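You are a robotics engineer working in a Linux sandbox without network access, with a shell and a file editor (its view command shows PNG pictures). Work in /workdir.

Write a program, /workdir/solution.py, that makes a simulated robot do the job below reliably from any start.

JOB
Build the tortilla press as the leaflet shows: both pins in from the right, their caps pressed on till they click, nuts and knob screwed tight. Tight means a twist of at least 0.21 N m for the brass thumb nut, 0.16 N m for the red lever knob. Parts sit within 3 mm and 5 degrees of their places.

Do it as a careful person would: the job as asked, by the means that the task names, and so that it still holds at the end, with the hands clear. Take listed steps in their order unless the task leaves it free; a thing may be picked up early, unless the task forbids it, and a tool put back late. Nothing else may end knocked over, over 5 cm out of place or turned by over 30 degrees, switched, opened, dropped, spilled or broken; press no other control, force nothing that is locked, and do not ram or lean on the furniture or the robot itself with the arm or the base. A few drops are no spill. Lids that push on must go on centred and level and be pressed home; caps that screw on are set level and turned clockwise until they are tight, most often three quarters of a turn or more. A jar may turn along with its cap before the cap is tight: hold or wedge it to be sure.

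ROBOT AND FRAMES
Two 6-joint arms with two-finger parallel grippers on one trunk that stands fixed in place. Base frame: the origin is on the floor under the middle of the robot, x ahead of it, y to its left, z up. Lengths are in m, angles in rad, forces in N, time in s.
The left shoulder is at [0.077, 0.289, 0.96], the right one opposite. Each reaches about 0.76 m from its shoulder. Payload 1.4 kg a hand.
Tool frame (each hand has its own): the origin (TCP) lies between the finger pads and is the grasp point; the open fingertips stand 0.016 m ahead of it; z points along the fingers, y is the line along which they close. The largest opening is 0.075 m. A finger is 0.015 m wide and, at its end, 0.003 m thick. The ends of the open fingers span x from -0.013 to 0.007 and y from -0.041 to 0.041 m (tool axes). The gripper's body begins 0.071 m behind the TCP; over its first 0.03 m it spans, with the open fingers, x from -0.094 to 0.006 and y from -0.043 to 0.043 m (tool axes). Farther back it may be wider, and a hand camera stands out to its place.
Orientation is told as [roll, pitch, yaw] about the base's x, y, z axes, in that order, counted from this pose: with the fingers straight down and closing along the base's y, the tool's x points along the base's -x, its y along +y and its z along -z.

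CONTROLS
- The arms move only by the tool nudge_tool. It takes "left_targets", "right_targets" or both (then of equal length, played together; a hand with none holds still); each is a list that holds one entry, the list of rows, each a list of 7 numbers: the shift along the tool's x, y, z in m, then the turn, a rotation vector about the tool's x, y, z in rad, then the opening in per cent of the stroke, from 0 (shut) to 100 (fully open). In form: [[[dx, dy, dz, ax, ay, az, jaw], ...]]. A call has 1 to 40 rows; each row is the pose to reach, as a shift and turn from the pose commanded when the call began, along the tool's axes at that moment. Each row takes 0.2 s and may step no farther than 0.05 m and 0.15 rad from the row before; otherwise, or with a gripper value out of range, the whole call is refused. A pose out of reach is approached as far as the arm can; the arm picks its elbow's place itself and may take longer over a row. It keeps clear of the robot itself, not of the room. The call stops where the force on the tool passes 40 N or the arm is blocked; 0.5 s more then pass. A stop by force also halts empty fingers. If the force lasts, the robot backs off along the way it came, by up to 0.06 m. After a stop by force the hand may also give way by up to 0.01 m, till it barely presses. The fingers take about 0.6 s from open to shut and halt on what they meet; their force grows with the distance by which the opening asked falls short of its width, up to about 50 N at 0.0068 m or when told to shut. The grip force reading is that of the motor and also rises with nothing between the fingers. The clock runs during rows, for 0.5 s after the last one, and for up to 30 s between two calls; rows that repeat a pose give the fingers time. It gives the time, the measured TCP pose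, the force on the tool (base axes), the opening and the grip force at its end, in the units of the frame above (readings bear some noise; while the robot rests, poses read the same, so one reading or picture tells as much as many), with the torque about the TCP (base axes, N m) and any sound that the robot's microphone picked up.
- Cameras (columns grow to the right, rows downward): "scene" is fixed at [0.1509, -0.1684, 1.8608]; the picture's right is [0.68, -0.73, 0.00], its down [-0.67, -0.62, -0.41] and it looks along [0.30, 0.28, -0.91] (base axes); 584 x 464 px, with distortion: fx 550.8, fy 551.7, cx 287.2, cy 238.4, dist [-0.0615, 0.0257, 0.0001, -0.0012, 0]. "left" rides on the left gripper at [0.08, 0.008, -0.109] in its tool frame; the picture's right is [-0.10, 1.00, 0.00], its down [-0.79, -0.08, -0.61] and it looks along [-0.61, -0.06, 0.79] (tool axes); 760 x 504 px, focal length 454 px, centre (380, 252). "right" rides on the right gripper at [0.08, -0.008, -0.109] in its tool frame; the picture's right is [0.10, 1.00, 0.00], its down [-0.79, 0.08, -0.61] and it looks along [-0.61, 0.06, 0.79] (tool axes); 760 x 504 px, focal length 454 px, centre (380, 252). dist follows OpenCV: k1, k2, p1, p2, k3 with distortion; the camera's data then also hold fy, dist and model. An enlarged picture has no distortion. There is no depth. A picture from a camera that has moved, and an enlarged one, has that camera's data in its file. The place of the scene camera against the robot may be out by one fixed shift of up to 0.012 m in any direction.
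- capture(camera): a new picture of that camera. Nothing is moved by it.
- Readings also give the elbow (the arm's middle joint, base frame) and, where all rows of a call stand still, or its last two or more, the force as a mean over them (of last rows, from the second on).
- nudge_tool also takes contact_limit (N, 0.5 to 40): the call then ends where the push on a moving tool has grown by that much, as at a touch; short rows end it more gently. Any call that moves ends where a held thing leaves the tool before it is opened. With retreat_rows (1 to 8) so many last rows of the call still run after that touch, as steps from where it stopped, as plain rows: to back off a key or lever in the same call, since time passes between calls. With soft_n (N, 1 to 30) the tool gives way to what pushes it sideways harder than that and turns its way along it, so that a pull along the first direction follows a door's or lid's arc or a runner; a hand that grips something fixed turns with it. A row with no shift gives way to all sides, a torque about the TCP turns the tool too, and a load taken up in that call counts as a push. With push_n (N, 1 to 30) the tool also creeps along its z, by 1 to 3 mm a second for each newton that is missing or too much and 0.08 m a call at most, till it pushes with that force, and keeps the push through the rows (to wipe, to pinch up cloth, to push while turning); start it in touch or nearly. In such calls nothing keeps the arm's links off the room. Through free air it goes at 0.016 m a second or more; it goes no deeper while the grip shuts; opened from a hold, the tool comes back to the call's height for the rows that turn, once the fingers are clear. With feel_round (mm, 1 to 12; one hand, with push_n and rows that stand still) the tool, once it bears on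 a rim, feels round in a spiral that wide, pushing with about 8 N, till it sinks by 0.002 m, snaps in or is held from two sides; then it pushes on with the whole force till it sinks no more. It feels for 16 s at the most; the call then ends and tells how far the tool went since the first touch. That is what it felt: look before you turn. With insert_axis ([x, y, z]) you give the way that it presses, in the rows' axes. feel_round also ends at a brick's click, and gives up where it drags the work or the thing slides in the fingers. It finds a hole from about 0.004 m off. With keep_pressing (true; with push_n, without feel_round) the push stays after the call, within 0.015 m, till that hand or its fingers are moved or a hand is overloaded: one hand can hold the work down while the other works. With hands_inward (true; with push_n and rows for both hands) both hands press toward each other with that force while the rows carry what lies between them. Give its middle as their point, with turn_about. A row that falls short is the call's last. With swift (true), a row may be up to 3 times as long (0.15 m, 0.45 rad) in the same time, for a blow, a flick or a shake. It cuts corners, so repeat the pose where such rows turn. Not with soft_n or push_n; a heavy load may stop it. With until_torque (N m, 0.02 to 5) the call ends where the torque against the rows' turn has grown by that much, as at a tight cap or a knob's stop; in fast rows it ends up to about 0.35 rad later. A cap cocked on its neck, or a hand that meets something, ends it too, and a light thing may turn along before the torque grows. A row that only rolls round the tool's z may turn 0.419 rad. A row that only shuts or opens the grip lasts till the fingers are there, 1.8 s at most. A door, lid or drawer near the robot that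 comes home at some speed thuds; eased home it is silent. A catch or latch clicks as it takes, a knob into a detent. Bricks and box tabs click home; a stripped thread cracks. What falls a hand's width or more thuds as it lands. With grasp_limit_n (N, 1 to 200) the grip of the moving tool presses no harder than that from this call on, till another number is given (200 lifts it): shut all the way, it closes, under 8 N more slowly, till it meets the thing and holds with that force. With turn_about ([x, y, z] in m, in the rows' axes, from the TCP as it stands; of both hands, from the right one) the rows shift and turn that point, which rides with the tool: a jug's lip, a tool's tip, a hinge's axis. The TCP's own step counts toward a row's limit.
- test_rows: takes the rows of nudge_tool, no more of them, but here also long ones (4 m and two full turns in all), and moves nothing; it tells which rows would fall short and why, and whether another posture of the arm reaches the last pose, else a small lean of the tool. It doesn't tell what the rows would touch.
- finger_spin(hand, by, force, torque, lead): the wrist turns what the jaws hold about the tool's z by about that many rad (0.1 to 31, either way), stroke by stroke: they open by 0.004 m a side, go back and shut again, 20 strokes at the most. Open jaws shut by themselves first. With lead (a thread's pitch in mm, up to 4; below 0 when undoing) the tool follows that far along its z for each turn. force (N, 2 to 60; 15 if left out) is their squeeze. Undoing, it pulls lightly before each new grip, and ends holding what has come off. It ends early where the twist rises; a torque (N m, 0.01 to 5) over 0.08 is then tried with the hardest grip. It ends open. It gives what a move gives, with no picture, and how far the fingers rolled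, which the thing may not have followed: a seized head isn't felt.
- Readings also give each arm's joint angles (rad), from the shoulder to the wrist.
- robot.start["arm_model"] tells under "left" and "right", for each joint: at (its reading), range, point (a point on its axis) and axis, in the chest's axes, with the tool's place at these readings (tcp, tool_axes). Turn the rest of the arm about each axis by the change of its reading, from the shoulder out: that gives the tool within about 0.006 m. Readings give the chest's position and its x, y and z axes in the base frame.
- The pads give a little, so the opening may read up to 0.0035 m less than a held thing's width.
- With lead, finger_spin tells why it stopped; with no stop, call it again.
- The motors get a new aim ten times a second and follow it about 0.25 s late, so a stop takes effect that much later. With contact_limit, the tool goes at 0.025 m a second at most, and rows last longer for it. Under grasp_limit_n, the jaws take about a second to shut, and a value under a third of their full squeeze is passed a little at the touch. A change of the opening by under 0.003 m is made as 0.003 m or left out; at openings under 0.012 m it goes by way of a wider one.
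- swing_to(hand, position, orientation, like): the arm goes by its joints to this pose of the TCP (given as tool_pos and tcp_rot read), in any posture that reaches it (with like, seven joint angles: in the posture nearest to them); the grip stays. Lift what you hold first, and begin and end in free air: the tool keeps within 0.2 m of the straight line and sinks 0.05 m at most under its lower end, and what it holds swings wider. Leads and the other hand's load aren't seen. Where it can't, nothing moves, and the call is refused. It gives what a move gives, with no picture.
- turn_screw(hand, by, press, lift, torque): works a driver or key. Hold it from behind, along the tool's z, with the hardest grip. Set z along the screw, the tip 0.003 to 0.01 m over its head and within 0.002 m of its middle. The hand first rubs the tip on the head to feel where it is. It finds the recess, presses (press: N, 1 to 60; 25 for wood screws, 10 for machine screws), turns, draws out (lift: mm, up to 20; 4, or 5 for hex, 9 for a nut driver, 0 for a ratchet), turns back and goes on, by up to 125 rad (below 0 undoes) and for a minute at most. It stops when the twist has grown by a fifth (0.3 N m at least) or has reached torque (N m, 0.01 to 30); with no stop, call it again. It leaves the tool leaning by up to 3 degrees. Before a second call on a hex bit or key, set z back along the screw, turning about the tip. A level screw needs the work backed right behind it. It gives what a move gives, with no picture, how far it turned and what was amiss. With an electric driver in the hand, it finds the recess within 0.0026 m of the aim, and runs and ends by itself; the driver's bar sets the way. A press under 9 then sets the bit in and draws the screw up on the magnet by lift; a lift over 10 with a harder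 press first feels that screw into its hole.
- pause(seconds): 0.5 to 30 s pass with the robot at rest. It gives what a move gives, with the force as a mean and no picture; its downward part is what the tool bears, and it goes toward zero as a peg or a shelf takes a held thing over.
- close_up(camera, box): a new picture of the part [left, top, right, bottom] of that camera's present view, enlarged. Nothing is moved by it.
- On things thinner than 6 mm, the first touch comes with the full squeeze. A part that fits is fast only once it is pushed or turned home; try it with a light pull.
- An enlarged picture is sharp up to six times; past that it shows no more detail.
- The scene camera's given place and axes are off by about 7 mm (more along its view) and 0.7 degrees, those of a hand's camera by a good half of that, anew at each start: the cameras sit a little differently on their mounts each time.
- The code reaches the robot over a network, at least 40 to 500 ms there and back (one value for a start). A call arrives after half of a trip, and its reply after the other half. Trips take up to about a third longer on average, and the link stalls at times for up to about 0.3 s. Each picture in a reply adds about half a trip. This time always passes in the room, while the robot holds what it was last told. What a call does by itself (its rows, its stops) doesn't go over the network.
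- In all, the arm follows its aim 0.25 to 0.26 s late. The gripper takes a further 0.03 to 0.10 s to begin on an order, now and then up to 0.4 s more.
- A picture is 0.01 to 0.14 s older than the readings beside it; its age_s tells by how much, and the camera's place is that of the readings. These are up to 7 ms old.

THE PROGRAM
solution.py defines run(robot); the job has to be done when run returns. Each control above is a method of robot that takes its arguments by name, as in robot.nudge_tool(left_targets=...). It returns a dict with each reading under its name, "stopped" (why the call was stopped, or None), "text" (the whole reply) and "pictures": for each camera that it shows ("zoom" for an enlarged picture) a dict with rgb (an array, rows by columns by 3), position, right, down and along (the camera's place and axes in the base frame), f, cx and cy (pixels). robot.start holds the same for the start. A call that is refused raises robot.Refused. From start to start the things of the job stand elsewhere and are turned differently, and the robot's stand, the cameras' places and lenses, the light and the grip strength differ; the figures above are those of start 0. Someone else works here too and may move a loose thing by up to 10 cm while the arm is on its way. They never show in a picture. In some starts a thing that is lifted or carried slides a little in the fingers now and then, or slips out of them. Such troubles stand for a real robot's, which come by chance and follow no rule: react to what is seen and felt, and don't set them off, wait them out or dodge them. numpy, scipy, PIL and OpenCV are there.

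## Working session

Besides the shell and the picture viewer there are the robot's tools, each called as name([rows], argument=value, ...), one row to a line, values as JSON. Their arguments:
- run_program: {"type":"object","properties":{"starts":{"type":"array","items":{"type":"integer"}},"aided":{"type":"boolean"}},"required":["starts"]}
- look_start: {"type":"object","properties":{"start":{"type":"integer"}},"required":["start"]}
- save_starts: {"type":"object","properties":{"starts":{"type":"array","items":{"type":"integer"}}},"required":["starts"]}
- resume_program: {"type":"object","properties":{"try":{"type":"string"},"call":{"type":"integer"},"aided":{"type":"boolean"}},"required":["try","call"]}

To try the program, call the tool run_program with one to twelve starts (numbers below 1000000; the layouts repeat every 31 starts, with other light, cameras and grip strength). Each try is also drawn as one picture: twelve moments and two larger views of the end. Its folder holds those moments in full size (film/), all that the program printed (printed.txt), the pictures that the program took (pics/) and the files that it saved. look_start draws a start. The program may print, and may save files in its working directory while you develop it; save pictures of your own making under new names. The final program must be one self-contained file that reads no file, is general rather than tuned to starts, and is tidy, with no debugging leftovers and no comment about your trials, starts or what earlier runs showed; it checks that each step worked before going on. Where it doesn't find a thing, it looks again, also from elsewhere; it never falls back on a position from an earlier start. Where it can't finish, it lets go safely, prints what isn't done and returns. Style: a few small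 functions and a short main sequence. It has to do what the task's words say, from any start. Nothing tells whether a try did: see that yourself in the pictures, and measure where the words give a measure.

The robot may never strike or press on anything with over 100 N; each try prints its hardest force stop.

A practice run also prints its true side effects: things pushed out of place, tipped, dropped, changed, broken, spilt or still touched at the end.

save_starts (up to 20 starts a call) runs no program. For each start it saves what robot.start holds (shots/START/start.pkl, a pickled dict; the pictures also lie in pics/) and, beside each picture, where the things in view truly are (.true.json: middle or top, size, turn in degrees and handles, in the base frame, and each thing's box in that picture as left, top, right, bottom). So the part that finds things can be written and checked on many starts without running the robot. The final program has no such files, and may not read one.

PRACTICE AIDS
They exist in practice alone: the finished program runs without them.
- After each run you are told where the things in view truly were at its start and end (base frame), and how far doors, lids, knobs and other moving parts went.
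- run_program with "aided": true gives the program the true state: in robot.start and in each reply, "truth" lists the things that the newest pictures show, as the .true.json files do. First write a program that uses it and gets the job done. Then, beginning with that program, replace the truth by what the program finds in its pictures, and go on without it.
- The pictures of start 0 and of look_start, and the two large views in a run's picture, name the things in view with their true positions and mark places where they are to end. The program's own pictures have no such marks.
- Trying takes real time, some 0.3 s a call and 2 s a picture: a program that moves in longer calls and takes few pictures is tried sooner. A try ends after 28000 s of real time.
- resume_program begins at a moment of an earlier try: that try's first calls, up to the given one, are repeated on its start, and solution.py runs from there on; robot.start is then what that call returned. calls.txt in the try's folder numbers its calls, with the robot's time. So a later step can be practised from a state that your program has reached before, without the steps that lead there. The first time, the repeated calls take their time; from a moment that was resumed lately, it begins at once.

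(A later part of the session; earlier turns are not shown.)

```bash
cd /workdir; cat src/k_join.py
```

```text
# ---------------------------------------------------------------- joining the parts

class Seat:
    """The place of a part on its mate, with the most force that it may take to get it there."""

    def __init__(self, part, mate, local, force, short=0.):
        self.part, self.mate, self.local, self.force = part, mate, local @ pose(short * Z), force
        self.entry = part.kind.entry - short

    def short(self, height):
        return Seat(self.part, self.mate, self.local, self.force, height)

    def pose(self, height=0.):
        return self.mate.pose @ self.local @ pose(height * Z)

    def tool(self, height, aside=(0, 0)):
        return self.pose(height) @ pose([*aside, 0]) @ inv(self.part.local)

    def lead(self):
        """The held part's leading point, in the tool's axes."""
        return place(self.part.local, self.part.kind.lead)

    def offset(self):
        """Where the part's leading point is, counted from where it belongs."""
        return place(inv(self.pose()) @ self.part.pose, self.part.kind.lead) - self.part.kind.lead

    def match(self):
        """Gives the seat that like turn about its axis which the part has."""
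        kind, T = self.part.kind, inv(self.pose()) @ self.part.pose
        roll, step = np.arctan2(T[1, 0], T[0, 0]), 2 * np.pi / len(kind.likes)
        self.local = self.local @ spin(Z, roll if kind.is_round else round(roll / step) * step)

    def holds(self, height, play=.004):
        """Whether the part sits squarely in its seat, at most this far from home."""
        if not (self.part.known and self.mate.known):
            return False
        self.match()
        offset, turn = self.offset(), twist(inv(self.pose()) @ self.part.pose)[3:]
        return -.004 < offset[2] < height and norm(offset[:2]) < play and norm(turn) < (9 if self.part.kind.is_round else 4) * DEG

    def entered(self):
        return self.holds(self.entry - .004)

    def push(self, force):
        return wrench(place(self.part.pose, self.part.kind.centre), -force * self.pose()[:3, 2])

    def stations(self, cell, arms, entry, grasps=None):
        """A function that gives the stations at this seat, as if some parts were not there."""
        poses = [self.pose(height) for height in np.linspace(entry, 0, 3 + int(entry / .07))]
        return lambda *ignored: [Station(arm, self.part.kind, poses, cell.obstacles(self.part, *ignored), BOARD + .003,
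                                         grasps, self.force) for arm in arms]


def watch(cell, arm, seat, axis):
    """Sets the free hand's camera to watch the held part meet its mate, across one of the seat's axes."""
    watcher, part = arm.partner, seat.part
    focus = place(seat.pose(seat.entry), part.kind.lead)
    sweeps = [solid for h in (0, seat.entry / 2) for solid in arm_solids(arm.side, joints_for(arm.side, seat.tool(h)), .075)]
    subjects = [(part.kind.shape, seat.pose(seat.entry + .004)), (seat.mate.kind.shape, seat.mate.pose)]
    return watcher if aim_camera(cell, watcher, focus, subjects, .3, 0, seat.pose()[:3, axis], sweeps) else None


def approach(cell, arm, seat, watcher, gap, aside=(0, 0)):
    """Looks at the held part and its mate, then brings the part in line, a gap short of the mate."""
    seen = see_load(cell, arm)
    seen += look(cell, watcher, seat.part, focus=place(arm.pose, seat.lead())) if watcher else []
    if seat.part not in seen or not set(seen) & set(cell.built):
        raise Trouble(f"the {seat.part.name} and the press do not show as expected")
    T = seat.tool(seat.entry + gap, aside)
    if clearance(arm, joints_for(arm.side, T), arm.width, cell.obstacles()).min() < -.004:
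        raise Trouble(f"the {seat.part.name} sits badly in the fingers")
    arm.settle(T, MM, seat.lead())


def align(cell, arm, seat):
    """Lines the held part up with its seat as seen from two sides; gives the arm that watches it."""
    approach(cell, arm, seat, watch(cell, arm, seat, 0), .01)
    watcher = watch(cell, arm, seat, 1)
    approach(cell, arm, seat, watcher, .006)
    return watcher


def drive(arm, seat, aside=(0, 0), most=None):
    """Pushes the held part toward home in short steps, harder where it sticks; tells whether it got there."""
    force, free = 0, arm.torque
    while (height := seat.offset()[2]) > .0008:
        entering = height > seat.entry - .004
        if height > seat.entry - .03 and not force:
            arm.steer(seat.tool(height, aside), seat.lead())
        step = min(height + .001, .003 if entering else .006)
        arm.follow([joints_for(arm.side, seat.tool(height - step, aside))], push=seat.push(force))
        check_load(arm, .1)
        if entering and norm(arm.torque - free) > .3:
            return False
        if height - seat.offset()[2] > .3 * step:
            force = max(force - 1, 0)
        elif force >= (2 if entering else most or seat.force):
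            return height < .0025
        else:
            force += 1 + force // 3
    return True


def peck(cell, arm, seat, watcher, most=None):
    """Tries to get the held part into its seat, a little to the side where it does not go in at once."""
    for aside in np.array([(0, 0), (0, 0), (0, 1), (1, 0), (0, -1), (-1, 0)]) * MM:
        approach(cell, arm, seat, watcher, .004, aside)
        drive(arm, seat, aside, most)
        cell.base.doubt([.7, .7, 0], [0, 0, .3])
        check_load(arm, .5)
        see_load(cell, arm)
        if seat.offset()[2] < .002 or seat.offset()[2] < seat.entry - .004 and drive(arm, seat, aside, most):
            return True
        arm.move(seat.tool(seat.entry + .006), .008)
        check_load(arm, .5)
    return False


def bring(cell, seat, arms):
    """Clears the way to a seat and brings the part before it; gives the arm that holds it."""
    stations = seat.stations(cell, arms, seat.entry + .02)
    make_room(cell, seat.part, stations)
    goal = fetch(cell, seat.part, stations())
    seat.local = seat.local @ carry(cell, goal)
    return goal.arm


def place_part(cell, seat):
    arm = bring(cell, seat, cell.arms)
    if not any(peck(cell, arm, seat, align(cell, arm, seat)) for _ in range(2)):
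        raise Trouble(f"the {seat.part.name} does not go into its place")
    let_go(cell, arm, seat.mate)


def regrasp(cell, seat, arms):
    """Grips a part that sticks in its seat, in a way that lets the hand get it home; a pin by its head."""
    kind = seat.part.kind
    seat.match()
    stations = seat.stations(cell, arms, max(seat.offset()[2], 0), HEAD_GRASPS if kind is LONG_PIN else None)()
    for station in stations if kind.torque else ():
        station.favour_long_strokes()
    _, plan, grasps = best_plan([(0, [[station]]) for station in stations])
    if plan is None:
        raise Trouble(f"the {seat.part.name} is out of reach")
    station, g = plan[1][0][0], grasps[0]
    take_hold(cell, station.arm, seat.part, station.grasps[g], kind.likes[station.best_like(g)])
    return station.arm


def fit_pin(cell, seat):
    """The long pin is carried by its shaft, where it balances, and gripped anew for the second half of its way."""
    if not seat.entered():
        place_part(cell, seat.short(.085 * (seat.part.kind is LONG_PIN)))
    if seat.offset()[2] > .002:
        arm = regrasp(cell, seat, cell.arms)
        take_over(arm, seat.part)
        see_load(cell, arm)
        drive(arm, seat)
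        let_go(cell, arm, seat.mate)


def press_together(cell, arm, seat):
    """Presses the cap on ever harder till it clicks, with the other hand pushing back on the pin."""
    brace, stay, force = arm.partner, arm.partner.joints, 0
    while force < seat.force and cell.clicks() == cell.caps():
        force += 3
        brace.follow([stay] * 2, push=-seat.push(force))
        arm.follow([joints_for(arm.side, seat.tool(seat.offset()[2] - MM))] * 2, push=seat.push(force))
    for force in range(force - 4, -4, -4):
        for hand, way in ((arm, 1), (brace, -1)):
            hand.follow([hand.joints], push=seat.push(way * max(force, 0)))


def fit_cap(cell, seat):
    pin = Seat(seat.mate, seat.mate.parent, seat.mate.local, seat.force)
    arm = cell.arms[int(cell.base.pose[1, 1] < 0)]
    make_room(cell, pin.part, pin.stations(cell, [arm.partner], 0, HEAD_GRASPS))
    if seat.entered():
        take_over(regrasp(cell, seat, [arm]), seat.part)
    else:
        align(cell, bring(cell, seat, [arm]), seat)
    regrasp(cell, pin, [arm.partner])
    if not (seat.entered() or peck(cell, arm, seat.short(.003), None, 4)):
        raise Trouble(f"the {seat.part.name} does not go on its pin")
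    press_together(cell, arm, seat)
    let_go(cell, arm, seat.mate)
    let_go(cell, arm.partner)
    if cell.clicks() == cell.caps():
        raise Trouble(f"the {seat.part.name} has not clicked")


def free_turn(cell, arm, seat, way):
    """How far the hand can turn round a part in its seat, from where it first gripped it."""
    angles = way * np.arange(45) * .08
    q = joints_for(arm.side, seat.part.pose @ spin(Z, angles) @ arm.grasp.tool)
    gaps = clearance(arm, q, arm.grasp.width + .008, cell.obstacles(seat.part) + arm.partner.solids()).min(1)
    free = (room(q - arm.errors[0]) > .13) & (gaps > min(gaps[0], 0) - .0005)
    return angles[np.argmin(np.r_[free[1:], False])]


def go_back(arm, part, angle, first):
    """Opens the fingers, turns back round the part and grips it again."""
    angles = np.r_[angle, np.linspace(angle, first, int(abs(first - angle) / .12) + 2), first]
    arm.follow(joints_for(arm.side, part.pose @ spin(Z, angles) @ arm.grasp.tool), arm.grasp.width + .008)
    arm.grip(0)


def stroke(arm, seat, angle, turn):
    """Turns the part clockwise with a light push, and gives the twist that this takes in the end."""
    part, turns = seat.part, np.linspace(0, turn, int(turn / .11) + 2)[1:]
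    sunk = min(turn * PITCH / (2 * np.pi), max(seat.offset()[2], 0))
    poses = spin(Z, angle - turns)
    poses[:, 2, 3] = -sunk * turns / turn
    arm.follow(joints_for(arm.side, part.pose @ poses @ arm.grasp.tool), push=seat.push(2), rest=3)
    if abs(arm.width - arm.grasp.width + .001) > .004 or arm.miss(part.pose @ poses[-1] @ arm.grasp.tool) > .007:
        raise Trouble(f"the fingers have lost the {part.name}")
    part.attach(seat.mate, seat.pose(seat.offset()[2] - sunk), spread([.3, .3, 1.2], .3))
    return arm.torque @ seat.pose()[:3, 2]


def screw_on(cell, seat):
    """Turns stroke by stroke, each too short to overtighten, till the twist is well above what the part needs."""
    part, angle, twists = seat.part, 0, [0]
    if not seat.entered():
        place_part(cell, seat.short(THREAD))
        part.doubt([0, 0, 2], 0)
    arm = regrasp(cell, seat, cell.arms)
    for count in range(200):
        goal = 1.6 * part.kind.torque + np.clip(np.median(twists), .06, .15)
        if np.mean(twists[-3:]) > goal:
            return let_go(cell, arm)
        if count % 5 == 1:
            look(cell, arm, part)
        first, last = (free_turn(cell, arm, seat, way) for way in (1, -1))
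        if angle < last + .25:
            go_back(arm, part, angle, first)
            angle = first
        slack = max(seat.offset()[2] - .0025, 0) * 2 * np.pi / PITCH
        turn = max(min(slack + (goal + .08 - max(twists[-3:])) / TWIST_RATE, angle - last), .03)
        twists.append(stroke(arm, seat, angle, turn))
        angle -= turn
    raise Trouble(f"the {part.name} does not get tight")
```

```bash
cd /workdir; cat src/a_geom.py src/b_kin.py src/d_parts.py src/f_arm.py
```

```text
"""Builds the tortilla press with two soft arms, guided by the cameras on their hands.

Models of the parts are fitted to the edges in each picture. One Kalman filter holds the poses of the
parts together with the errors of the arms and cameras. Grasps, regrasps and paths are planned on it.
"""
from contextlib import suppress
from functools import cache
from itertools import product

import cv2
import numpy as np
from scipy.linalg import block_diag
from scipy.spatial import ConvexHull
from scipy.spatial.transform import Rotation

X, Y, Z = np.eye(3)
MM, DEG = .001, np.pi / 180
BOTH = (-1, 1)
TABLE, BOARD = .74, .748
PITCH, THREAD, TWIST_RATE = .00125, .0065, 1.2
RANDOM = np.random.default_rng(0)


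class Trouble(Exception):
    """A step did not work out."""


# ---------------------------------------------------------------- poses

def norm(v):
    return np.linalg.norm(v, axis=-1)


def dot(a, b):
    return (a * b).sum(-1, keepdims=True)


def unit(v):
    return v / np.maximum(norm(v), 1e-12)[..., None]


def wrap(angle):
    return (angle + np.pi) % (2 * np.pi) - np.pi


def pose(shift=(0, 0, 0), turn=(0, 0, 0)):
    T = np.eye(4)
    T[:3, :3] = cv2.Rodrigues(np.array(turn, float))[0]
    T[:3, 3] = shift
    return T


def frame(origin, y, z):
    """The pose at origin with this z axis and, as nearly as may be, this y axis."""
    z = unit(np.array(z, float))
    x = unit(np.cross(y, z))
    T = np.tile(np.eye(4), x.shape[:-1] + (1, 1))
    T[..., :3, :] = np.stack(np.broadcast_arrays(x, np.cross(z, x), z, origin), axis=-1)
    return T


def spin(axis, angles, about=(0, 0, 0)):
    """The turn about an axis through a point, for each of the angles."""
    K = np.zeros((4, 4))
    K[:3] = np.c_[np.cross(np.eye(3), axis), np.cross(about, axis)]
    angles = np.asarray(angles)[..., None, None]
    return np.eye(4) + np.sin(angles) * K + (1 - np.cos(angles)) * (K @ K)


def inv(T):
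    return np.linalg.inv(T)


def place(T, points):
    points = np.asarray(points)
    return points @ T[..., :3, :3].swapaxes(-1, -2) + (T[..., None, :3, 3] if points.ndim > 1 else T[..., :3, 3])


def twist(T):
    return np.r_[T[:3, 3], Rotation.from_matrix(T[:3, :3]).as_rotvec()]


def nudged(T, change):
    return T @ pose(change[:3], change[3:])


def line(A, B, steps):
    return np.array([nudged(A, twist(inv(A) @ B) * k / steps) for k in range(1, steps + 1)])


def adjoint(T):
    R = T[:3, :3]
    return np.block([[R, np.cross(np.eye(3), T[:3, 3]) @ R], [0 * R, R]])


def spread(shift, turn):
    """The covariance of a pose, from standard deviations in mm and degrees."""
    return np.diag(np.r_[np.broadcast_to(shift, 3) * MM, np.broadcast_to(turn, 3) * DEG] ** 2)


DOWN = frame([0, 0, 0], Y, -Z)


# ---------------------------------------------------------------- arm kinematics
# Joint angles count from the posture with the upper arm upright and the tool straight down.

SHOULDER = {"left": np.array([.06, .3, .96]), "right": np.array([.06, -.3, .96])}
MOUNT = {"left": pose([.08, .008, -.109], [-.49679, -.54725, 1.60224]),
         "right": pose([.08, -.008, -.109], [-.53427, -.48408, 1.41584])}
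POINTS = np.array([[0, 0, 0], [.02, 0, 0], [.02, 0, .264], [.265, 0, .324], [.265, 0, .25], [.265, 0, .2147]])
AXES = np.array([Z, Y, Y, Y, X, Z])
LIMITS = np.array([[-2.5, 2.5], [-1.536, 2.059], [-1.08, 1.483], [-3.107, -.035], [-1.536, 1.536], [-2.059, 2.059]])
TOOL = pose([.221, 0, .0837]) @ DOWN
WRIST = place(inv(TOOL), POINTS[4])
MASSES = [0, 1.2, .9, .45, .4, .7]
CENTRES = np.array([[0, 0, 0], [.02, 0, .13], [.14, 0, .31], [.28, 0, .29], [.265, 0, .24], [.265, 0, .17]])
STIFFNESS = np.array([370, 370, 370, 14, 14, 13.])
FRICTION = np.array([.7, 1.5, 1, 5, 3.5, 3.5]) * 1e-3


def links(side, q):
    """The motion of each of the six links away from the rest posture."""
    chain = [pose(SHOULDER[side])]
    for j in range(6):
        chain.append(chain[-1] @ spin(AXES[j], q[..., j], POINTS[j]))
    return chain[1:]


def tool_pose(side, q):
    return links(side, q)[5] @ TOOL


def joint_twists(side, q):
    """For each joint, how it moves the tool: shift at the base's origin, then turn."""
    chain = links(side, q)
    axes = np.stack([T[..., :3, :3] @ axis for T, axis in zip(chain, AXES)], axis=-2)
    points = np.stack([place(T, point) for T, point in zip(chain, POINTS)], axis=-2)
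    return np.concatenate([np.cross(points, axes), axes], axis=-1)


def wrench(point, force):
    return np.concatenate(np.broadcast_arrays(force, np.cross(point, force)), axis=-1)


def own_torques(side, q):
    """The torque that the arm's own weight puts on each joint."""
    weights = [wrench(place(T, c), -9.81 * m * Z) for T, c, m in zip(links(side, q), CENTRES, MASSES)]
    return (joint_twists(side, q) * np.cumsum(weights[::-1], axis=0)[::-1]).sum(1)


def joints_for(side, T):
    """The elbow-up joint angles for tool poses; those out of reach give a stretched elbow."""
    x, y, z = np.moveaxis(place(T, WRIST) - SHOULDER[side], -1, 0)
    q1 = np.arctan2(y, x)
    R = spin(Z, -q1) @ T @ DOWN
    pitch = np.arctan2(R[..., 0, 2], R[..., 2, 2])
    r, h = np.hypot(x, y) - .02 + .074 * np.sin(pitch), z + .074 * np.cos(pitch)
    upper, fore = .264, np.hypot(.245, .06)
    bend = np.arccos(np.clip((r * r + h * h - upper ** 2 - fore ** 2) / (2 * upper * fore), -1, 1))
    q2 = np.arctan2(r, h) - np.arctan2(fore * np.sin(bend), upper + fore * np.cos(bend))
    q3 = bend - np.arctan2(.245, .06)
    q5, q6 = -np.arcsin(np.clip(R[..., 1, 2], -1, 1)), np.arctan2(R[..., 1, 0], R[..., 1, 1])
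    return np.stack([q1, q2, q3, wrap(pitch - q2 - q3), q5, q6], axis=-1)


def room(q):
    """How far the joints stay from the nearest limit."""
    return np.minimum(q - LIMITS[:, 0], LIMITS[:, 1] - q).min(-1)


# ---------------------------------------------------------------- the parts
# Sizes in mm. Each part goes into its place along its own -z; on the press, x points to the hinge, y to the left.

class Kind:
    def __init__(self, shape, paint, mass=0., sites=(), rests=(np.eye(4),), entry=0, lead=(0, 0, 0), turns=1,
                 two_ways=False, torque=0.):
        """A site is a point to grip, the axis to close along, the width there and an extra cost. The entry is how far from its
        place the part first meets its mate, and the lead where. It looks the same in so many turns about z."""
        self.shape, self.paint, self.mass, self.rests = shape, paint, mass, rests
        self.entry, self.lead, self.is_round = entry * MM, np.array(lead) * MM, turns == ROUND
        self.two_ways, self.torque = two_ways, torque
        self.likes = spin(Z, np.arange(turns) * 2 * np.pi / turns)
        cloud = RANDOM.uniform(shape.corners.min(0), shape.corners.max(0), (6000, 3))
        inside = cloud[shape.distance(cloud) < 0]
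        self.centre = inside.mean(0) * [not self.is_round, not self.is_round, 1]
        self.core = inside[shape.distance(inside) < -.0015][:40]
        self.grasps = [grasp for site in sites for grasp in grasps_at(self, *site)]


class Grasp:
    def __init__(self, tool, width, cost):
        self.tool, self.width, self.cost = tool, width, cost
        self.opening = min(width + .016, .075)


def grasps_at(kind, point, axis, width, cost=0):
    """Tool poses in the part's frame, for each lean of the fingers and each depth of their bite."""
    site = frame(np.array(point) * MM, axis, Z)
    patch = place(site, list(product(np.linspace(-.012, .012, 9) * (not kind.is_round), [0], np.linspace(-.012, .012, 25))))
    patch = patch[kind.shape.distance(patch + axis * (width / 2 - 2) * MM) < 0]
    for lean, flip, bite in product(range(15, 150, 15) if kind.is_round else range(-60, 75, 15), (0, np.pi), (0, 4, 7, 11, 15)):
        tool = site @ spin(Y, lean * DEG) @ spin(Z, flip) @ DOWN @ pose((bite * MM - TIP) * Z)
        x, _, z = place(inv(tool), patch).T
        touch = np.mean((z < TIP - MM) & (x < .0055) & (x > .9 * (z - TIP) - .0045))
        hand = np.concatenate([place(T, shape.skin) for shape, T in hand_solids(tool, (width + 8) * MM)])
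        if touch > .12 and kind.shape.distance(hand).min() > .0015:
            yield Grasp(tool, width * MM, cost + .12 / touch + 1.5 * np.exp(-bite / 4) + 4 * norm(site[:2, 3] - kind.centre[:2]))


def lying(height, tilt=90):
    return pose([0, 0, height * MM], Y * tilt * DEG)


def pin(length, mass, site):
    shape = Shape(rods=[(2, (0, 0, 0), 15.8, 9.3, .6), (2, (0, 0, -length), (4, length + 1), (2.3, 3.9, 3.9), 0)])
    return Kind(shape, STEEL, mass, [site], [lying(9.3, 90 - 5.4 / length / DEG)],
                length, (0, 0, -length), ROUND, True)


ROUND = 24
DARK, LIGHT, STEEL, RED, BRASS = (.55, .42), (.47, .8), (.1, .12), (1.35, .18), (.35, 1.4)
BASE = Kind(Shape(
    [((-132, -85, 0), (111.8, 85, 30.3), 2), ((107.4, -63, 29), (114.9, 63, 41.8), .5),
     ((83.2, 62, 29), (114.9, 85, 54), .5), ((83.2, -85, 29), (114.9, -62, 54), .5)],
    [(2, (-110, 68 * s, 29), 34.5, 3.9, 0) for s in BOTH],
    rings=[(1, (95, y * s, 42.1), 4.6, out * s) for s in BOTH for y, out in ((85, 1), (62, -1))]
    + [(2, (-110, 68 * s, 64.2), 3, 1) for s in BOTH] + [(2, (0, 0, 30.3), 70, 1)]), DARK)
PLATE = Kind(Shape(
    [((-79.5, -80, 0), (80.1, 80, 22), 1.5), ((-75.1, -20, 19), (65.4, 20, 39.8), 1.5),
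     ((77, -61.1, 2.7), (88, 61.1, 20.7), .3)],
    [(1, (95, -61.1, 12.1), 122.2, 11.5, .3)] + [(2, (x, 0, 39), 12.2, 3.85, 0) for x in (12.1, 40.1)],
    rings=[(1, (95, 61.1 * s, 12.1), 4.4, s) for s in BOTH] + [(2, (x, 0, 52.2), 2.8, 1) for x in (12.1, 40.1)]),
    DARK, .45, [((8, 0, 31), Y, 40), ((26.1, 0, 47), X, 35.7, 5)], entry=23, lead=(95, 0, 0))
BLOCK = Kind(Shape([((-27, -18, 0), (27, 18, 21.7), .5)], rings=[(2, (14 * s, 0, 21.7), 4.7, 1) for s in BOTH]),
             LIGHT, .03, [((0, 0, 11), Y, 36), ((0, 0, 11), X, 54)], entry=12.4, turns=2)
FORK = Kind(Shape(
    [((-20, -85, 0), (20, 85, 12), .5), ((4.7, -17, 11), (17.8, 17, 61.8), .5),
     ((-17.8, 15.8, 11), (17.8, 30, 93.2), .5), ((-17.8, -30, 11), (17.8, -15.8, 93.2), .5)],
    rings=[(1, (0, y * s, 75.5), 4.6, out * s) for s in BOTH for y, out in ((30, 1), (15.8, -1))]
    + [(2, (0, 68 * s, 12), 4.7, 1) for s in BOTH]),
    LIGHT, .12, [((0, 0, 80), Y, 60)] + [((0, 23 * s, 80), X, 35.6) for s in BOTH], entry=34, two_ways=True)
LEVER = Kind(Shape(
    [((7.8, -14.8, -12.1), (249.6, 14.8, 12.1), 1.5)],
    [(1, (0, -14.8, 0), 29.6, 12.9, .3), (2, (228.7, 0, 11), 14.5, 3.9, 0)],
    rings=[(1, (0, 14.8 * s, 0), 4.5, s) for s in BOTH] + [(2, (228.7, 0, 26.2), 3, 1)]),
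    DARK, .12, [((x, 0, 0), Y, 29.6) for x in (120, 85, 155)], [pose(Z * .0125)], entry=31, two_ways=True)
LONG_PIN, SHORT_PIN = pin(184.7, .1, ((0, 0, -60), Y, 7.8)), pin(74.5, .06, ((0, 0, 8), Y, 18.6))
CAP = Kind(Shape(rods=[(2, (0, 0, 0), (19.1, 22.1), (9, 9, 5.9), 0)], rings=[(2, (0, 0, 0), 4.2, -1)]),
           RED, .005, [((0, 0, 11), Y, 18)], [lying(9), np.eye(4)], entry=14.6, turns=ROUND, two_ways=True)
NUT = Kind(Shape(rods=[(2, (0, 0, 0), 9, 8.9, .3), (2, (0, 0, 8), 12.2, 13.8, .3)],
                 rings=[(2, (0, 0, 20.2), 4.2, 1), (2, (0, 0, 0), 4.2, -1)]),
           BRASS, .05, [((0, 0, 14), Y, 27.4)], [np.eye(4), lying(13.4), lying(20.2, 180)], entry=22, turns=ROUND, torque=.21)
KNOB = Kind(Shape(rods=[(2, (0, 0, 0), 17, 10, .3), (2, (0, 0, 15), (6, 20, 26), (10, 17, 17, 11), 0)],
                  rings=[(2, (0, 0, 0), 4.2, -1)]),
            RED, .03, [((0, 0, 27), Y, 34)], [lying(18.8, 95), np.eye(4)], entry=14, turns=ROUND, torque=.16)

KNOB_STEM = RANDOM.permutation(rod_corners(2, (0, 0, 2), 6, 7)) * MM
KNOB.core[::2] = KNOB_STEM[:20]
HEAD_GRASPS = SHORT_PIN.grasps
CRADLES = {kind: Shape(rods=[(2, (0, 0, z - 5), 10, 9, 0) for z in at])
           for kind, at in ((LONG_PIN, (-12, -160)), (SHORT_PIN, (-12, -55)), (CAP, (10,)))}

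# ---------------------------------------------------------------- what is believed about parts and arms

class Belief:
    """The covariance of a Kalman filter, whose members keep their own means."""

    def __init__(self):
        self.cov, self.members = np.zeros((0, 0)), []

    def add(self, member, cov):
        first = len(self.cov)
        self.cov = block_diag(self.cov, cov)
        self.members.append(member)
        return slice(first, len(self.cov))

    def fade(self, slot, keep, cov):
        self.cov[slot] *= keep
        self.cov[:, slot] *= keep
        self.cov[slot, slot] += cov

    def update(self, rates, info, pull):
        cross = self.cov @ rates.T
        gain = cross @ inv(np.eye(len(info)) + info @ rates @ cross)
        self.cov -= gain @ info @ cross.T
        self.cov = (self.cov + self.cov.T) / 2
        for member in self.members:
            member.correct((gain @ pull)[member.slot])


class Thing:
    """Something with a pose, counted from its parent (a part or a hand) or else from the robot's base."""

    def __init__(self, belief, name, kind=None):
        self.belief, self.name, self.kind = belief, name, kind
        self.parent, self.local, self.sure, self.last, self.not_at = None, None, False, None, []
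        self.slot, self.cradled = belief.add(self, np.zeros((6, 6))), kind in CRADLES

    @property
    def pose(self):
        return self.parent.pose @ self.local if self.parent else self.local

    @property
    def known(self):
        return self.local is not None and (not self.parent or self.parent.known)

    @property
    def middle(self):
        return place(self.pose, self.kind.shape.middle)

    def rates(self):
        rates = self.parent.rates() if self.parent else np.zeros((6, len(self.belief.cov)))
        rates[:, self.slot] += adjoint(self.pose)
        return rates

    def correct(self, change):
        if self.local is not None:
            self.local = nudged(self.local, change)

    def attach(self, parent, T, cov=np.zeros((6, 6))):
        self.parent, self.local = parent, inv(parent.pose) @ T if parent else T
        self.belief.fade(self.slot, 0, cov)

    def lose(self):
        self.last, self.parent, self.local, self.sure = self.middle, None, None, False

    def doubt(self, shift, turn, axes=None):
        self.belief.fade(self.slot, 1, part_spread(self.kind, self.pose, shift, turn, axes))


def part_spread(kind, T, shift, turn, axes=None):
    """Doubt about a part's pose, given in some axes (or the base's, at its middle), in the part's own axes."""
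    A = adjoint(inv(T) @ (pose(place(T, kind.shape.middle)) if axes is None else axes))
    A[5] *= not kind.is_round
    return A @ spread(shift, turn) @ A.T


class Arm:
    """Each joint truly stands off its reading by an offset, a flex under torque, backlash and a changing rest."""
    known = True
    ERRORS = np.array([[0, -8, 0, 0, 0, 0], [0, 1, .1, 7, 6, 6], [1, 0, 0, 1.2, 1.7, .7], [0] * 6]) * 1e-3
    DOUBTS = np.array([[22, 14, 10, 28, 28, 55], [.5, .4, .6, 3, 5, 3], [.7, .3, .3, 1.5, 1.5, 1], [1.2, 1.2, 1.5, 3, 3, 3]]) * 1e-3

    def __init__(self, robot, side, belief):
        self.robot, self.side, self.belief = robot, side, belief
        self.errors, self.slot = self.ERRORS.copy(), belief.add(self, np.diag(self.DOUBTS.ravel() ** 2))
        self.q, self.goal, self.way, self.trim, self.push, self.outside = None, *np.zeros((5, 6))
        self.held, self.grasp, self.carrying, self.clicks = None, None, False, 0
        self.read(robot.start)
        self.command, self.adrift, self.jaw, self.partner = tool_pose(side, self.q), True, self.width, None
        self.camera = Thing(belief, "camera")
        self.camera.attach(self, self.pose @ MOUNT[side], spread([2.8, 2.8, 3.8], .25))

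    def read(self, reply):
        T = pose(reply[self.side + "_tool_pos"], Rotation.from_euler("xyz", reply[self.side + "_tcp_rot"]).as_rotvec())
        q = joints_for(self.side, T @ DOWN)
        if self.q is not None:
            keep = np.exp(-norm(q - self.q) / .25)
            self.errors[3] *= keep
            self.belief.fade(slice(self.slot.stop - 6, self.slot.stop), keep, np.diag(self.DOUBTS[3] ** 2) * (1 - keep ** 2))
        self.q, self.width, self.reply = q, reply[self.side + "_grip_width"], reply
        self.torque, self.factors = np.array(reply[self.side + "_wrist_torque"]), self.error_factors(q, self.outside)
        self.correct(np.zeros(24))

    def error_factors(self, q, outside):
        torques = own_torques(self.side, q) + outside
        return np.array([np.ones(6), torques, np.clip(torques / .1 - self.way, -1, 1), np.ones(6)])

    def correct(self, change):
        self.errors += change.reshape(4, 6)
        self.joints = self.q + (self.errors * self.factors).sum(0)
        self.pose = tool_pose(self.side, self.joints)

    def rates(self):
        rates = np.zeros((6, len(self.belief.cov)))
        rates[:, self.slot] = np.tile(joint_twists(self.side, self.joints).T, 4) * self.factors.ravel()
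        return rates

    def room(self, T):
        return room(joints_for(self.side, T) - self.errors[0])

    def solids(self):
        return arm_solids(self.side, self.joints, self.width)

    def picture(self, focus=None, reach=.083):
        """A new picture, enlarged to show no more than some reach round a point."""
        point = Z if focus is None else place(inv(self.camera.pose), focus)
        share = View.f * reach / max(point[2], .01) / View.centre[1]
        if focus is None or share > .8:
            return Picture(self.robot.capture(camera=self.side)["pictures"][self.side], self.camera.pose)
        half = View.centre * max(share, .25)
        middle = np.clip(View(self.camera.pose).project(point), half, View.size - half)
        box = np.r_[middle - half, middle + half].round().astype(int).tolist()
        return Picture(self.robot.close_up(camera=self.side, box=box)["pictures"]["zoom"], self.camera.pose)

    def aims(self, path, push):
        """The commands that bring the soft joints truly along a path, under the load and a growing push."""
        aims = []
        for k, q in enumerate(path, 1):
            load = -(self.push + (push - self.push) * k / len(path))
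            if self.carrying:
                centre = place(tool_pose(self.side, q) @ self.held.local, self.held.kind.centre)
                load = load + wrench(centre, -9.81 * self.held.kind.mass * Z)
            moved = abs(q - self.goal) > .004
            self.way, self.goal = np.where(moved, np.sign(q - self.goal), self.way), np.where(moved, q, self.goal)
            self.outside = joint_twists(self.side, q) @ load
            reading = q - (self.errors * self.error_factors(q, self.outside)).sum(0)
            aims.append(reading - self.outside / STIFFNESS + FRICTION * self.way + self.trim)
        self.push = push
        return tool_pose(self.side, np.array(aims))

    def follow(self, path, jaw=None, push=np.zeros(6), rest=1):
        """Goes along a path of joint angles, one a row; jaw is the opening at its end, or for each row."""
        aims = self.aims(path, push)
        jaws = np.broadcast_to(self.jaw if jaw is None else jaw, len(aims))
        rows = []
        for before, aim, self.jaw in zip([self.command, *aims], aims, jaws):
            step = twist(inv(before) @ aim)
            rows += [(T, self.jaw) for T in line(before, aim, int(max(norm(step[:3]) / .045, norm(step[3:]) / .14)) + 1)]
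        rows += rows[-1:] * rest
        while rows:
            now, rows = rows[:40], rows[40:]
            targets = [[*twist(inv(self.command) @ T).tolist(), float(np.clip(jaw / .00075, 0, 100))] for T, jaw in now]
            self.read(self.robot.nudge_tool(**{self.side + "_targets": [targets]}))
            self.command = now[-1][0]
            self.clicks += "snap" in self.reply["text"]
            if self.reply["stopped"] or "out of reach" in self.reply["text"]:
                for arm in (self, self.partner) if self.reply["stopped"] else (self,):
                    arm.read(self.reply)
                    arm.command, arm.adrift, arm.push = tool_pose(arm.side, arm.q), True, np.zeros(6)
                raise Trouble(f"the {self.side} arm was stopped")

    def move(self, T, speed=.02, **how):
        """Goes straight to a pose, at so many metres a row."""
        step = twist(inv(self.pose) @ T)
        steps = int(max(norm(step[:3]) / speed, norm(step[3:]) / (5 * speed))) + 1
        self.follow(joints_for(self.side, line(self.pose, T, steps)), **how)

    def miss(self, T, point=(0, 0, .01)):
        """How far a point of the tool is from where it is in a pose, with a share for the turn."""
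        return norm(place(self.pose, point) - place(T, point)) + .02 * norm(twist(inv(T) @ self.pose)[3:])

    def steer(self, T, point=(0, 0, .01)):
        """Trims the commands by what a point of the tool has missed a pose; slight turns are left to the friction."""
        turn = twist(inv(self.pose) @ T)[3:]
        goal = self.pose @ pose(turn=turn - np.clip(turn, -.006, .006))
        goal[:3, 3] += place(T, point) - place(goal, point)
        self.trim = np.clip(self.trim + .8 * (joints_for(self.side, goal) - self.joints), -.06, .06)

    def settle(self, T, within, point=(0, 0, .01)):
        """Goes to a pose in free air, till a point of the tool has truly got there."""
        for _ in range(4):
            self.move(T)
            if self.miss(T, point) < within:
                return
            self.steer(T, point)
        if self.miss(T, point) > .006:
            raise Trouble(f"the {self.side} hand is held up by something")

    def grip(self, jaw):
        self.follow([self.joints], jaw, self.push, rest=3)

    def anchor(self):
        """In free air, makes the commanded pose known again."""
        T = self.command @ DOWN
        with suppress(self.robot.Refused):
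            self.read(self.robot.swing_to(hand=self.side, position=T[:3, 3].tolist(), like=list(self.reply[self.side + "_joint angles"]),
                                          orientation=Rotation.from_matrix(T[:3, :3]).as_euler("xyz").tolist()))
            self.adrift = False
```

```bash
cd /workdir; cat src/g_plan.py src/h_cell.py src/l_main.py
```

```text
# ---------------------------------------------------------------- planning

KEEP_OUT = Shape(hulls=[[(x, y, z) for y in (-250, 250) for x, z in ((155, 0), (250, 290), (400, 290), (400, 0))]])
TRUNK = Shape([((-300, -450, 0), (170, 450, 865), 0)], [(2, (60, 300 * s, 850), 250, 85, 0) for s in BOTH], grain=200)
SWEEP = np.array([.5, .5, .35, .25, .2, .15])
BACK = pose(-.045 * Z)


def nearby(solids, points):
    low, high = points.min(0) - .05, points.max(0) + .05
    boxes = [place(T, shape.corners) for shape, T in solids]
    return [solid for solid, box in zip(solids, boxes) if (box.min(0) < high).all() and (box.max(0) > low).all()]


def gap_between(solids, others):
    cloud = np.concatenate([place(T, shape.skin) for shape, T in solids])
    return min((shape.distance(place(inv(T), cloud)).min() for shape, T in nearby(others, cloud)), default=.05)


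def clearance(arm, q, width, solids, floor=BOARD, load=None):
    """For each posture, how far the arm with its load stays from the solids and from the floor, beyond its errors."""
    chain = links(arm.side, np.atleast_2d(q))
    cloud = np.concatenate([place(T, shape.skin) for shape, T in hand_solids(np.eye(4), width)])
    margins = np.clip(.08 * norm(cloud * [1, 0, 1] - [0, 0, .01]), .0015, .015)
    if load:
        cloud = np.r_[cloud, place(load.local, load.kind.shape.skin[::1 + len(load.kind.shape.skin) // 300])]
    points = np.concatenate([place(chain[5] @ TOOL, cloud)] + [place(chain[j], LIMBS[j].skin) for j in (2, 3)], axis=1)
    gaps, heights = np.full(points.shape[:2], .06), points[..., 2] - floor
    for shape, T in nearby(solids, points.reshape(-1, 3)):
        box = place(T, shape.corners)
        near = ((points > box.min(0) - .05) & (points < box.max(0) + .05)).all(-1)
        gaps[near] = np.minimum(gaps[near], shape.distance(place(inv(T), points[near])))
    margins = np.r_[margins, np.zeros(len(cloud) - len(margins)), np.full(points.shape[1] - len(cloud), .01)]
    return (np.array([gaps, heights]) - margins).min(2).T


def detours(arm, q):
    """Postures by way of which the arm might leave this one."""
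    T = tool_pose(arm.side, q)
    inward = unit((SHOULDER[arm.side] - T[:3, 3]) * [1, 1, 0])
    shifts = [up * Z + back * inward for up, back in product((.04, .1, .18), (0, .08, .18))] + [-.06 * T[:3, 2]]
    ways = np.r_[joints_for(arm.side, np.array([pose(shift) @ T for shift in shifts])), [[q[0], 0, -.2, -.4, 0, q[5]]],
                 q + RANDOM.normal([0, -.25, -.1, -.1, 0, 0], .2, (25, 6))]
    return ways[room(ways - arm.errors[0]) > .12]


def eased(corners, step):
    """Joint angles at most about a step apart along the corners, gentle at both ends, and how far each has come."""
    lengths = np.r_[0, np.cumsum(norm(np.diff(corners, axis=0) * SWEEP))]
    far = (1 - np.cos(np.linspace(0, np.pi, int(lengths[-1] / step * 1.5) + 4))) / 2 * lengths[-1]
    return np.array([np.interp(far, lengths, column) for column in np.transpose(corners)]).T, far


def route(arm, goal, width, solids, floor):
    """A short path of joint angles that keeps clear of everything, or None. Near its ends it may keep less clear."""
    def gaps(q):
        return clearance(arm, q, width, solids, floor, arm.held)

    def need(end, far):
        return np.minimum(gaps(end) - .002 + np.outer(far, [.1, .35]), [.018, .07])

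    @cache
    def free(a, b):
        path, far = eased([a, b], .03)
        least = np.minimum(need(a, far), need(b, far[-1] - far))
        return all((gaps(path[k::3]) > least[k::3]).all() for k in (1, 2, 0))

    def ways_from(end):
        ways = detours(arm, end)
        return map(tuple, [end, *ways[(gaps(ways) > need(end, norm((ways - end) * SWEEP))).all(1)]])

    tracks = product([tuple(arm.joints)], ways_from(arm.joints), ways_from(goal), [tuple(goal)])
    for corners in sorted(tracks, key=lambda corners: norm(np.diff(corners, axis=0) * SWEEP).sum()):
        if free(*corners[:2]) and free(*corners[2:]) and free(*corners[1:3]):
            return eased(corners, .045)[0][1:]


class Station:
    """What it costs an arm to have a part along some poses, for each grasp and each like turn of the part."""

    def __init__(self, arm, kind, poses, solids, floor, grasps=None, force=0., spare=.12):
        self.arm, self.poses, self.solids, self.floor, self.grasps = arm, poses, solids, floor, grasps or kind.grasps
        self.force, hands = force, np.array([grasp.tool for grasp in self.grasps])[:, None, None]
        tools = np.array(poses) @ kind.likes[:, None] @ hands
        tools = np.concatenate([tools, tools[:, :, -1:] @ BACK], axis=2)
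        self.q = joints_for(arm.side, tools)
        free = room(self.q - arm.errors[0]).min(-1)
        lowest = place(tools[:, :, -2], np.r_[PALM.corners[:8], LENS.corners[:8]])[..., 2].min(-1)
        self.cost = np.where((free > spare) & (lowest > floor + .008), 1, np.inf) * (
            .15 / np.maximum(free - .08, .01) + .5 * (1 + tools[:, :, -2, 2, 2]) + .05 * abs(self.q[:, :, -2, 5]))
        if force:
            push = wrench(poses[-1][:3, 3], force * poses[-1][:3, 2])
            give = joint_twists(arm.side, self.q[:, :, -2]) @ push / STIFFNESS
            self.cost += np.where(room(self.q[:, :, -2] - arm.errors[0] - give) > .1, 6 * norm(give), np.inf)
        self.checked = np.zeros(self.cost.shape, bool)

    def favour_long_strokes(self):
        for g, like in np.argwhere(self.cost < np.inf):
            self.clear(g, like)
        steps = np.cumprod([np.roll(self.cost, k, axis=1) < np.inf for k in range(ROUND)], axis=0).sum(0) - 1
        self.cost = np.where(steps >= 3, self.cost / 4 + 25 / np.clip(steps, 1, 8), np.inf)

    def clear(self, g, like):
        if not self.checked[g, like]:
            q = self.q[g, like]
            self.checked[g, like] = True
            gap = clearance(self.arm, np.r_[q, [(q[-1] + q[-2]) / 2]], self.grasps[g].opening, self.solids, self.floor)
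            T = tool_pose(self.arm.side, q[-2])
            blind = not unhidden(T[None, :3, 3], place(T, MOUNT[self.arm.side][:3, 3]), self.solids)[0]
            self.cost[g, like] += np.inf if gap.min() < 0 else 2 * blind
        return self.cost[g, like] < np.inf

    def best_like(self, g):
        return next((like for like in np.argsort(self.cost[g]) if self.cost[g, like] < np.inf and self.clear(g, like)), None)


def cheapest_grasp(*stations):
    """The cost and number of the grasp that looks best at all the stations."""
    costs = sum(station.cost.min(1) for station in stations) + [grasp.cost for grasp in stations[0].grasps]
    return costs.min(), costs.argmin()


def best_plan(plans):
    """A plan is an extra cost and some legs, a leg the stations that one grasp has to serve. Gives the cheapest
    plan that is free of collisions, with a grasp for each leg."""
    def price(plan):
        return plan[0] + sum(cheapest_grasp(*leg)[0] for leg in plan[1])

    prices = np.array([price(plan) for plan in plans] + [np.inf])
    while prices.min() < np.inf:
        k = prices.argmin()
        grasps = [cheapest_grasp(*leg)[1] for leg in plans[k][1]]
        if (price(plans[k]) <= prices[k]
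                and all(station.best_like(g) is not None for leg, g in zip(plans[k][1], grasps) for station in leg)
                and price(plans[k]) <= prices[k]):
            return prices[k], plans[k], grasps
        prices[k] = price(plans[k])
    return np.inf, None, None


def viewpoints(arm, focus, distance, steep, across):
    """Postures that look at a point from about that far, the most promising first."""
    count = 5000
    toward = unit(RANDOM.normal(size=(count, 3)))
    toward[:, 2] = -abs(toward[:, 2])
    far = distance * RANDOM.uniform(.75, 1.35, count)
    cameras = frame(focus - toward * far[:, None], RANDOM.normal(size=(count, 3)), toward) @ pose(turn=-.22 * X)
    q = joints_for(arm.side, cameras @ inv(arm.camera.local))
    merit = steep * -toward[:, 2] - abs(far / distance - 1) - .5 * norm((q - arm.joints) * SWEEP) - 3 * (toward @ across) ** 2
    keep = np.flatnonzero((room(q - arm.errors[0]) > .2) & (toward[:, 2] < -.25))
    keep = keep[np.argsort(-merit[keep])]
    return q[keep], cameras[keep], merit[keep]


def best_views(arm, focus, subjects, solids, floor, distance, steep, across):
    """Free postures from which the subjects (shapes with their poses) are seen well and across a direction, the best first."""
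    rated = []
    for q, camera, merit in zip(*viewpoints(arm, focus, distance, steep, across)):
        if (clearance(arm, q, arm.width, solids, floor, arm.held) > [.025, .06]).all():
            hand = hand_solids(tool_pose(arm.side, q), arm.width)[1:]
            for shape, T in subjects:
                edges = Edges(View(camera), shape, T, hand + [solid for solid in solids if solid[0] is not shape])
                near = [norm(place(T, at) - focus) < distance / 3 + .05 for at in (edges.at, shape.at)]
                merit += 5 * np.sqrt(near[0].sum() / (near[1].sum() + 1))
            rated.append((merit, q))
            if len(rated) == 70:
                break
    return [q for _, q in sorted(rated, key=lambda item: -item[0])]


# ---------------------------------------------------------------- the work cell: travelling and looking

PATCH = Shape([((-110, -150, -1), (110, 150, 0), 0)], rings=[(2, (0, 0, 0), 70, 1)], grain=100)
PARTS = [("base", BASE), ("plate", PLATE), ("lever", LEVER), ("block", BLOCK), ("fork", FORK),
         ("long pin", LONG_PIN), ("short pin", SHORT_PIN), ("knob", KNOB), ("first cap", CAP), ("second cap", CAP),
         ("first nut", NUT), ("second nut", NUT)]


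class Cell:
    def __init__(self, robot):
        self.belief = Belief()
        self.arms = left, right = [Arm(robot, side, self.belief) for side in SHOULDER]
        left.partner, right.partner = right, left
        self.parts = {name: Thing(self.belief, name, kind) for name, kind in PARTS}
        self.base, self.finger = self.parts["base"], Thing(self.belief, "finger")
        self.origin = np.array([.42, .12, TABLE])
        self.floor, self.cradles, self.spots, self.built = BOARD + .07, [], [], [self.base]

    def clicks(self):
        return sum(arm.clicks for arm in self.arms)

    def caps(self):
        return sum(part.kind is CAP for part in self.built)

    def things(self, *but):
        return [(part.kind.shape, part.pose) for part in self.parts.values() if part.known and part not in but]

    def obstacles(self, *but):
        """The parts that lie still, the cradles, the robot's trunk and the zone behind the press where the leaflet stands."""
        held = [arm.held for arm in self.arms]
        return self.things(*but, *held) + self.cradles + [(TRUNK, np.eye(4)), (KEEP_OUT, pose(self.origin))]

    def around(self, arm):
        other = arm.partner
        return self.obstacles() + other.solids() + ([(other.held.kind.shape, other.held.pose)] if other.held else [])


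def travel(cell, arm, q, jaw=None):
    """Takes the arm through free air to a posture."""
    width = arm.width if jaw is None else jaw
    path = route(arm, q, max(width, arm.width), cell.around(arm), cell.floor)
    if path is None:
        raise Trouble(f"no free way for the {arm.side} arm")
    if arm.adrift:
        arm.anchor()
    arm.trim *= 0
    arm.follow(path, jaw, rest=2)
    check_load(arm)


def check_load(arm, share=1.):
    """Allows for a slide of the held part, and notices its loss."""
    part = arm.held
    if part and arm.width < arm.grasp.width - .006:
        arm.held, arm.grasp, arm.carrying = None, None, False
        part.lose()
        raise Trouble(f"the {part.name} slipped out of the fingers")
    if part:
        part.doubt(share * np.array([1.5, .2, 1.5]), share * np.array([.5, 2.5, .5]), arm.pose @ pose(.008 * Z))


def park(cell, arm):
    home = np.array([.7 * np.sign(SHOULDER[arm.side][1]), -.1, 0, -.3, 0, 0])
    if norm(arm.joints - home) > .2 and not arm.grasp:
        travel(cell, arm, home)


def aim_camera(cell, arm, focus, subjects, distance=.27, steep=1.5, across=0 * Z, extra=()):
    """Moves the arm to a good view of the subjects; tells whether there was one."""
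    for q in best_views(arm, focus, subjects, cell.around(arm) + list(extra), cell.floor, distance, steep, across)[:4]:
        if route(arm, q, arm.width, cell.around(arm), cell.floor) is not None:
            travel(cell, arm, q)
            return True
    return False


def blockers(cell, arm, thing):
    return cell.things(thing) + arm.solids()[1:4] + arm.partner.solids()


def track(cell, arm, picture, thing, shape=None):
    """Fits a thing to the arm's newest picture and, if it fits, learns from it."""
    picture.camera = arm.camera.pose
    rates = adjoint(inv(thing.pose)) @ (thing.rates() - arm.camera.rates())
    rates[5] *= not (thing.kind and thing.kind.is_round)
    solids = [] if shape else blockers(cell, arm, thing)
    fit = Fit(picture, shape or thing.kind.shape, thing.pose, rates @ cell.belief.cov @ rates.T, solids)
    if fit.good and thing.kind is KNOB:
        stem = place(fit.pose, KNOB_STEM)
        stem = picture.project(place(inv(picture.camera), stem[unhidden(stem, picture.camera[:3, 3], solids)]))
        fit.good = len(stem) < 8 or picture.paint_score(stem, RED) > .4
    if fit.good:
        cell.belief.update(rates, *fit.evidence())
    picture.camera = arm.camera.pose
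    return fit


def look(cell, arm, *parts, focus=None):
    """Takes a picture and tells which parts of the press, and of those given, it shows (or hides) as expected."""
    picture = arm.picture(focus)
    fits = {part: track(cell, arm, picture, part) for part in dict.fromkeys([*cell.built, *parts])}
    return [part for part, fit in fits.items() if fit.good or fit.hidden and part in parts]


def wide_look(cell, arm):
    """A whole picture, from which the camera's place on the hand and the arm's errors are learnt first."""
    picture = arm.picture()
    for s in BOTH if arm.width > .06 and not arm.held else ():
        cell.finger.attach(arm, arm.pose @ pose(s * arm.width / 2 * Y), spread(.3, .1))
        track(cell, arm, picture, cell.finger, FINGER_EDGES[s])
    if cell.base.known:
        track(cell, arm, picture, cell.base)
    picture.blank(arm.solids()[1:4], 20)
    picture.blank(arm.partner.solids(), 1)
    return picture


def sweep(cell, arm, x, y):
    """A whole picture of the table round a point, if the arm can take one."""
    focus = np.array([x, y, BOARD])
    return [wide_look(cell, arm)] if aim_camera(cell, arm, focus, [(PATCH, pose(focus))], .36, 4) else []

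# ---------------------------------------------------------------- the job

def across(x, y, z):
    """The seat of a pin whose head is at this point on the right."""
    return frame(np.array([x, y, z]) * MM, X, -Y)


def cap_seat(pin):
    return pose((.0146 - pin.entry) * Z, np.pi * X)


STEPS = [("plate", "base", pose([0, 0, .0303]), 4, place_part),
         ("long pin", "base", across(95, -85, 42.1), 4, fit_pin),
         ("first cap", "long pin", cap_seat(LONG_PIN), 27, fit_cap),
         ("block", "plate", pose([.0261, 0, .0398]), 20, place_part),
         ("fork", "base", pose([-.11, 0, .0303]), 10, place_part),
         ("first nut", "base", pose([-.11, .068, .0423]), 3, screw_on),
         ("second nut", "base", pose([-.11, -.068, .0423]), 3, screw_on),
         ("lever", "fork", pose([0, 0, .0742]), 4, place_part),
         ("short pin", "fork", across(0, -30, 75.5), 4, fit_pin),
         ("second cap", "short pin", cap_seat(SHORT_PIN), 27, fit_cap),
         ("knob", "lever", pose([.2287, 0, .0121]), 3, screw_on)]


def verify(cell, seat):
    """Looks whether a part has stayed in its place, and from then on counts it as part of the press."""
    part = seat.part
    for built in cell.built[1:]:
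        built.doubt(.4, .15)
    if not inspect(cell, part, seat.pose()[:3, 3] if part.kind.is_round else None):
        raise Trouble(f"the {part.name} does not show in its place")
    if not seat.holds(.0025, .002):
        raise Trouble(f"the {part.name} is not home")
    info = inv(spread(.7, .3))
    cell.belief.update(np.eye(len(cell.belief.cov))[part.slot], info, info @ twist(inv(part.local) @ seat.local))
    cell.built.append(part)


def free_hands(cell, seat):
    for arm in cell.arms:
        if arm.held and not (arm.held is seat.part and seat.entered()):
            set_aside(cell, arm)
        elif arm.grasp:
            let_go(cell, arm, seat.mate)


def do_step(cell, seat, join):
    """Joins a part to the press; after any trouble, frees the hands, finds the press again and starts over."""
    for attempt in range(6):
        try:
            if attempt:
                free_hands(cell, seat)
                locate(cell, cell.base)
                locate(cell, seat.part)
            join(cell, seat)
            return verify(cell, seat)
        except Trouble as trouble:
            print(f"{seat.part.name}: {trouble}")
    with suppress(Trouble):
        free_hands(cell, seat)
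    raise Trouble(f"the {seat.part.name} could not be fitted")


def run(robot):
    cell = Cell(robot)
    try:
        survey(cell)
        for name, mate, local, force, join in STEPS:
            if cell.parts[name] not in cell.built:
                do_step(cell, Seat(cell.parts[name], cell.parts[mate], local, force), join)
    except Trouble as trouble:
        print(f"Stopped: {trouble}. Not done:", ", ".join(name for name, *_ in STEPS if cell.parts[name] not in cell.built))
    for arm in cell.arms:
        with suppress(Trouble):
            park(cell, arm)
```

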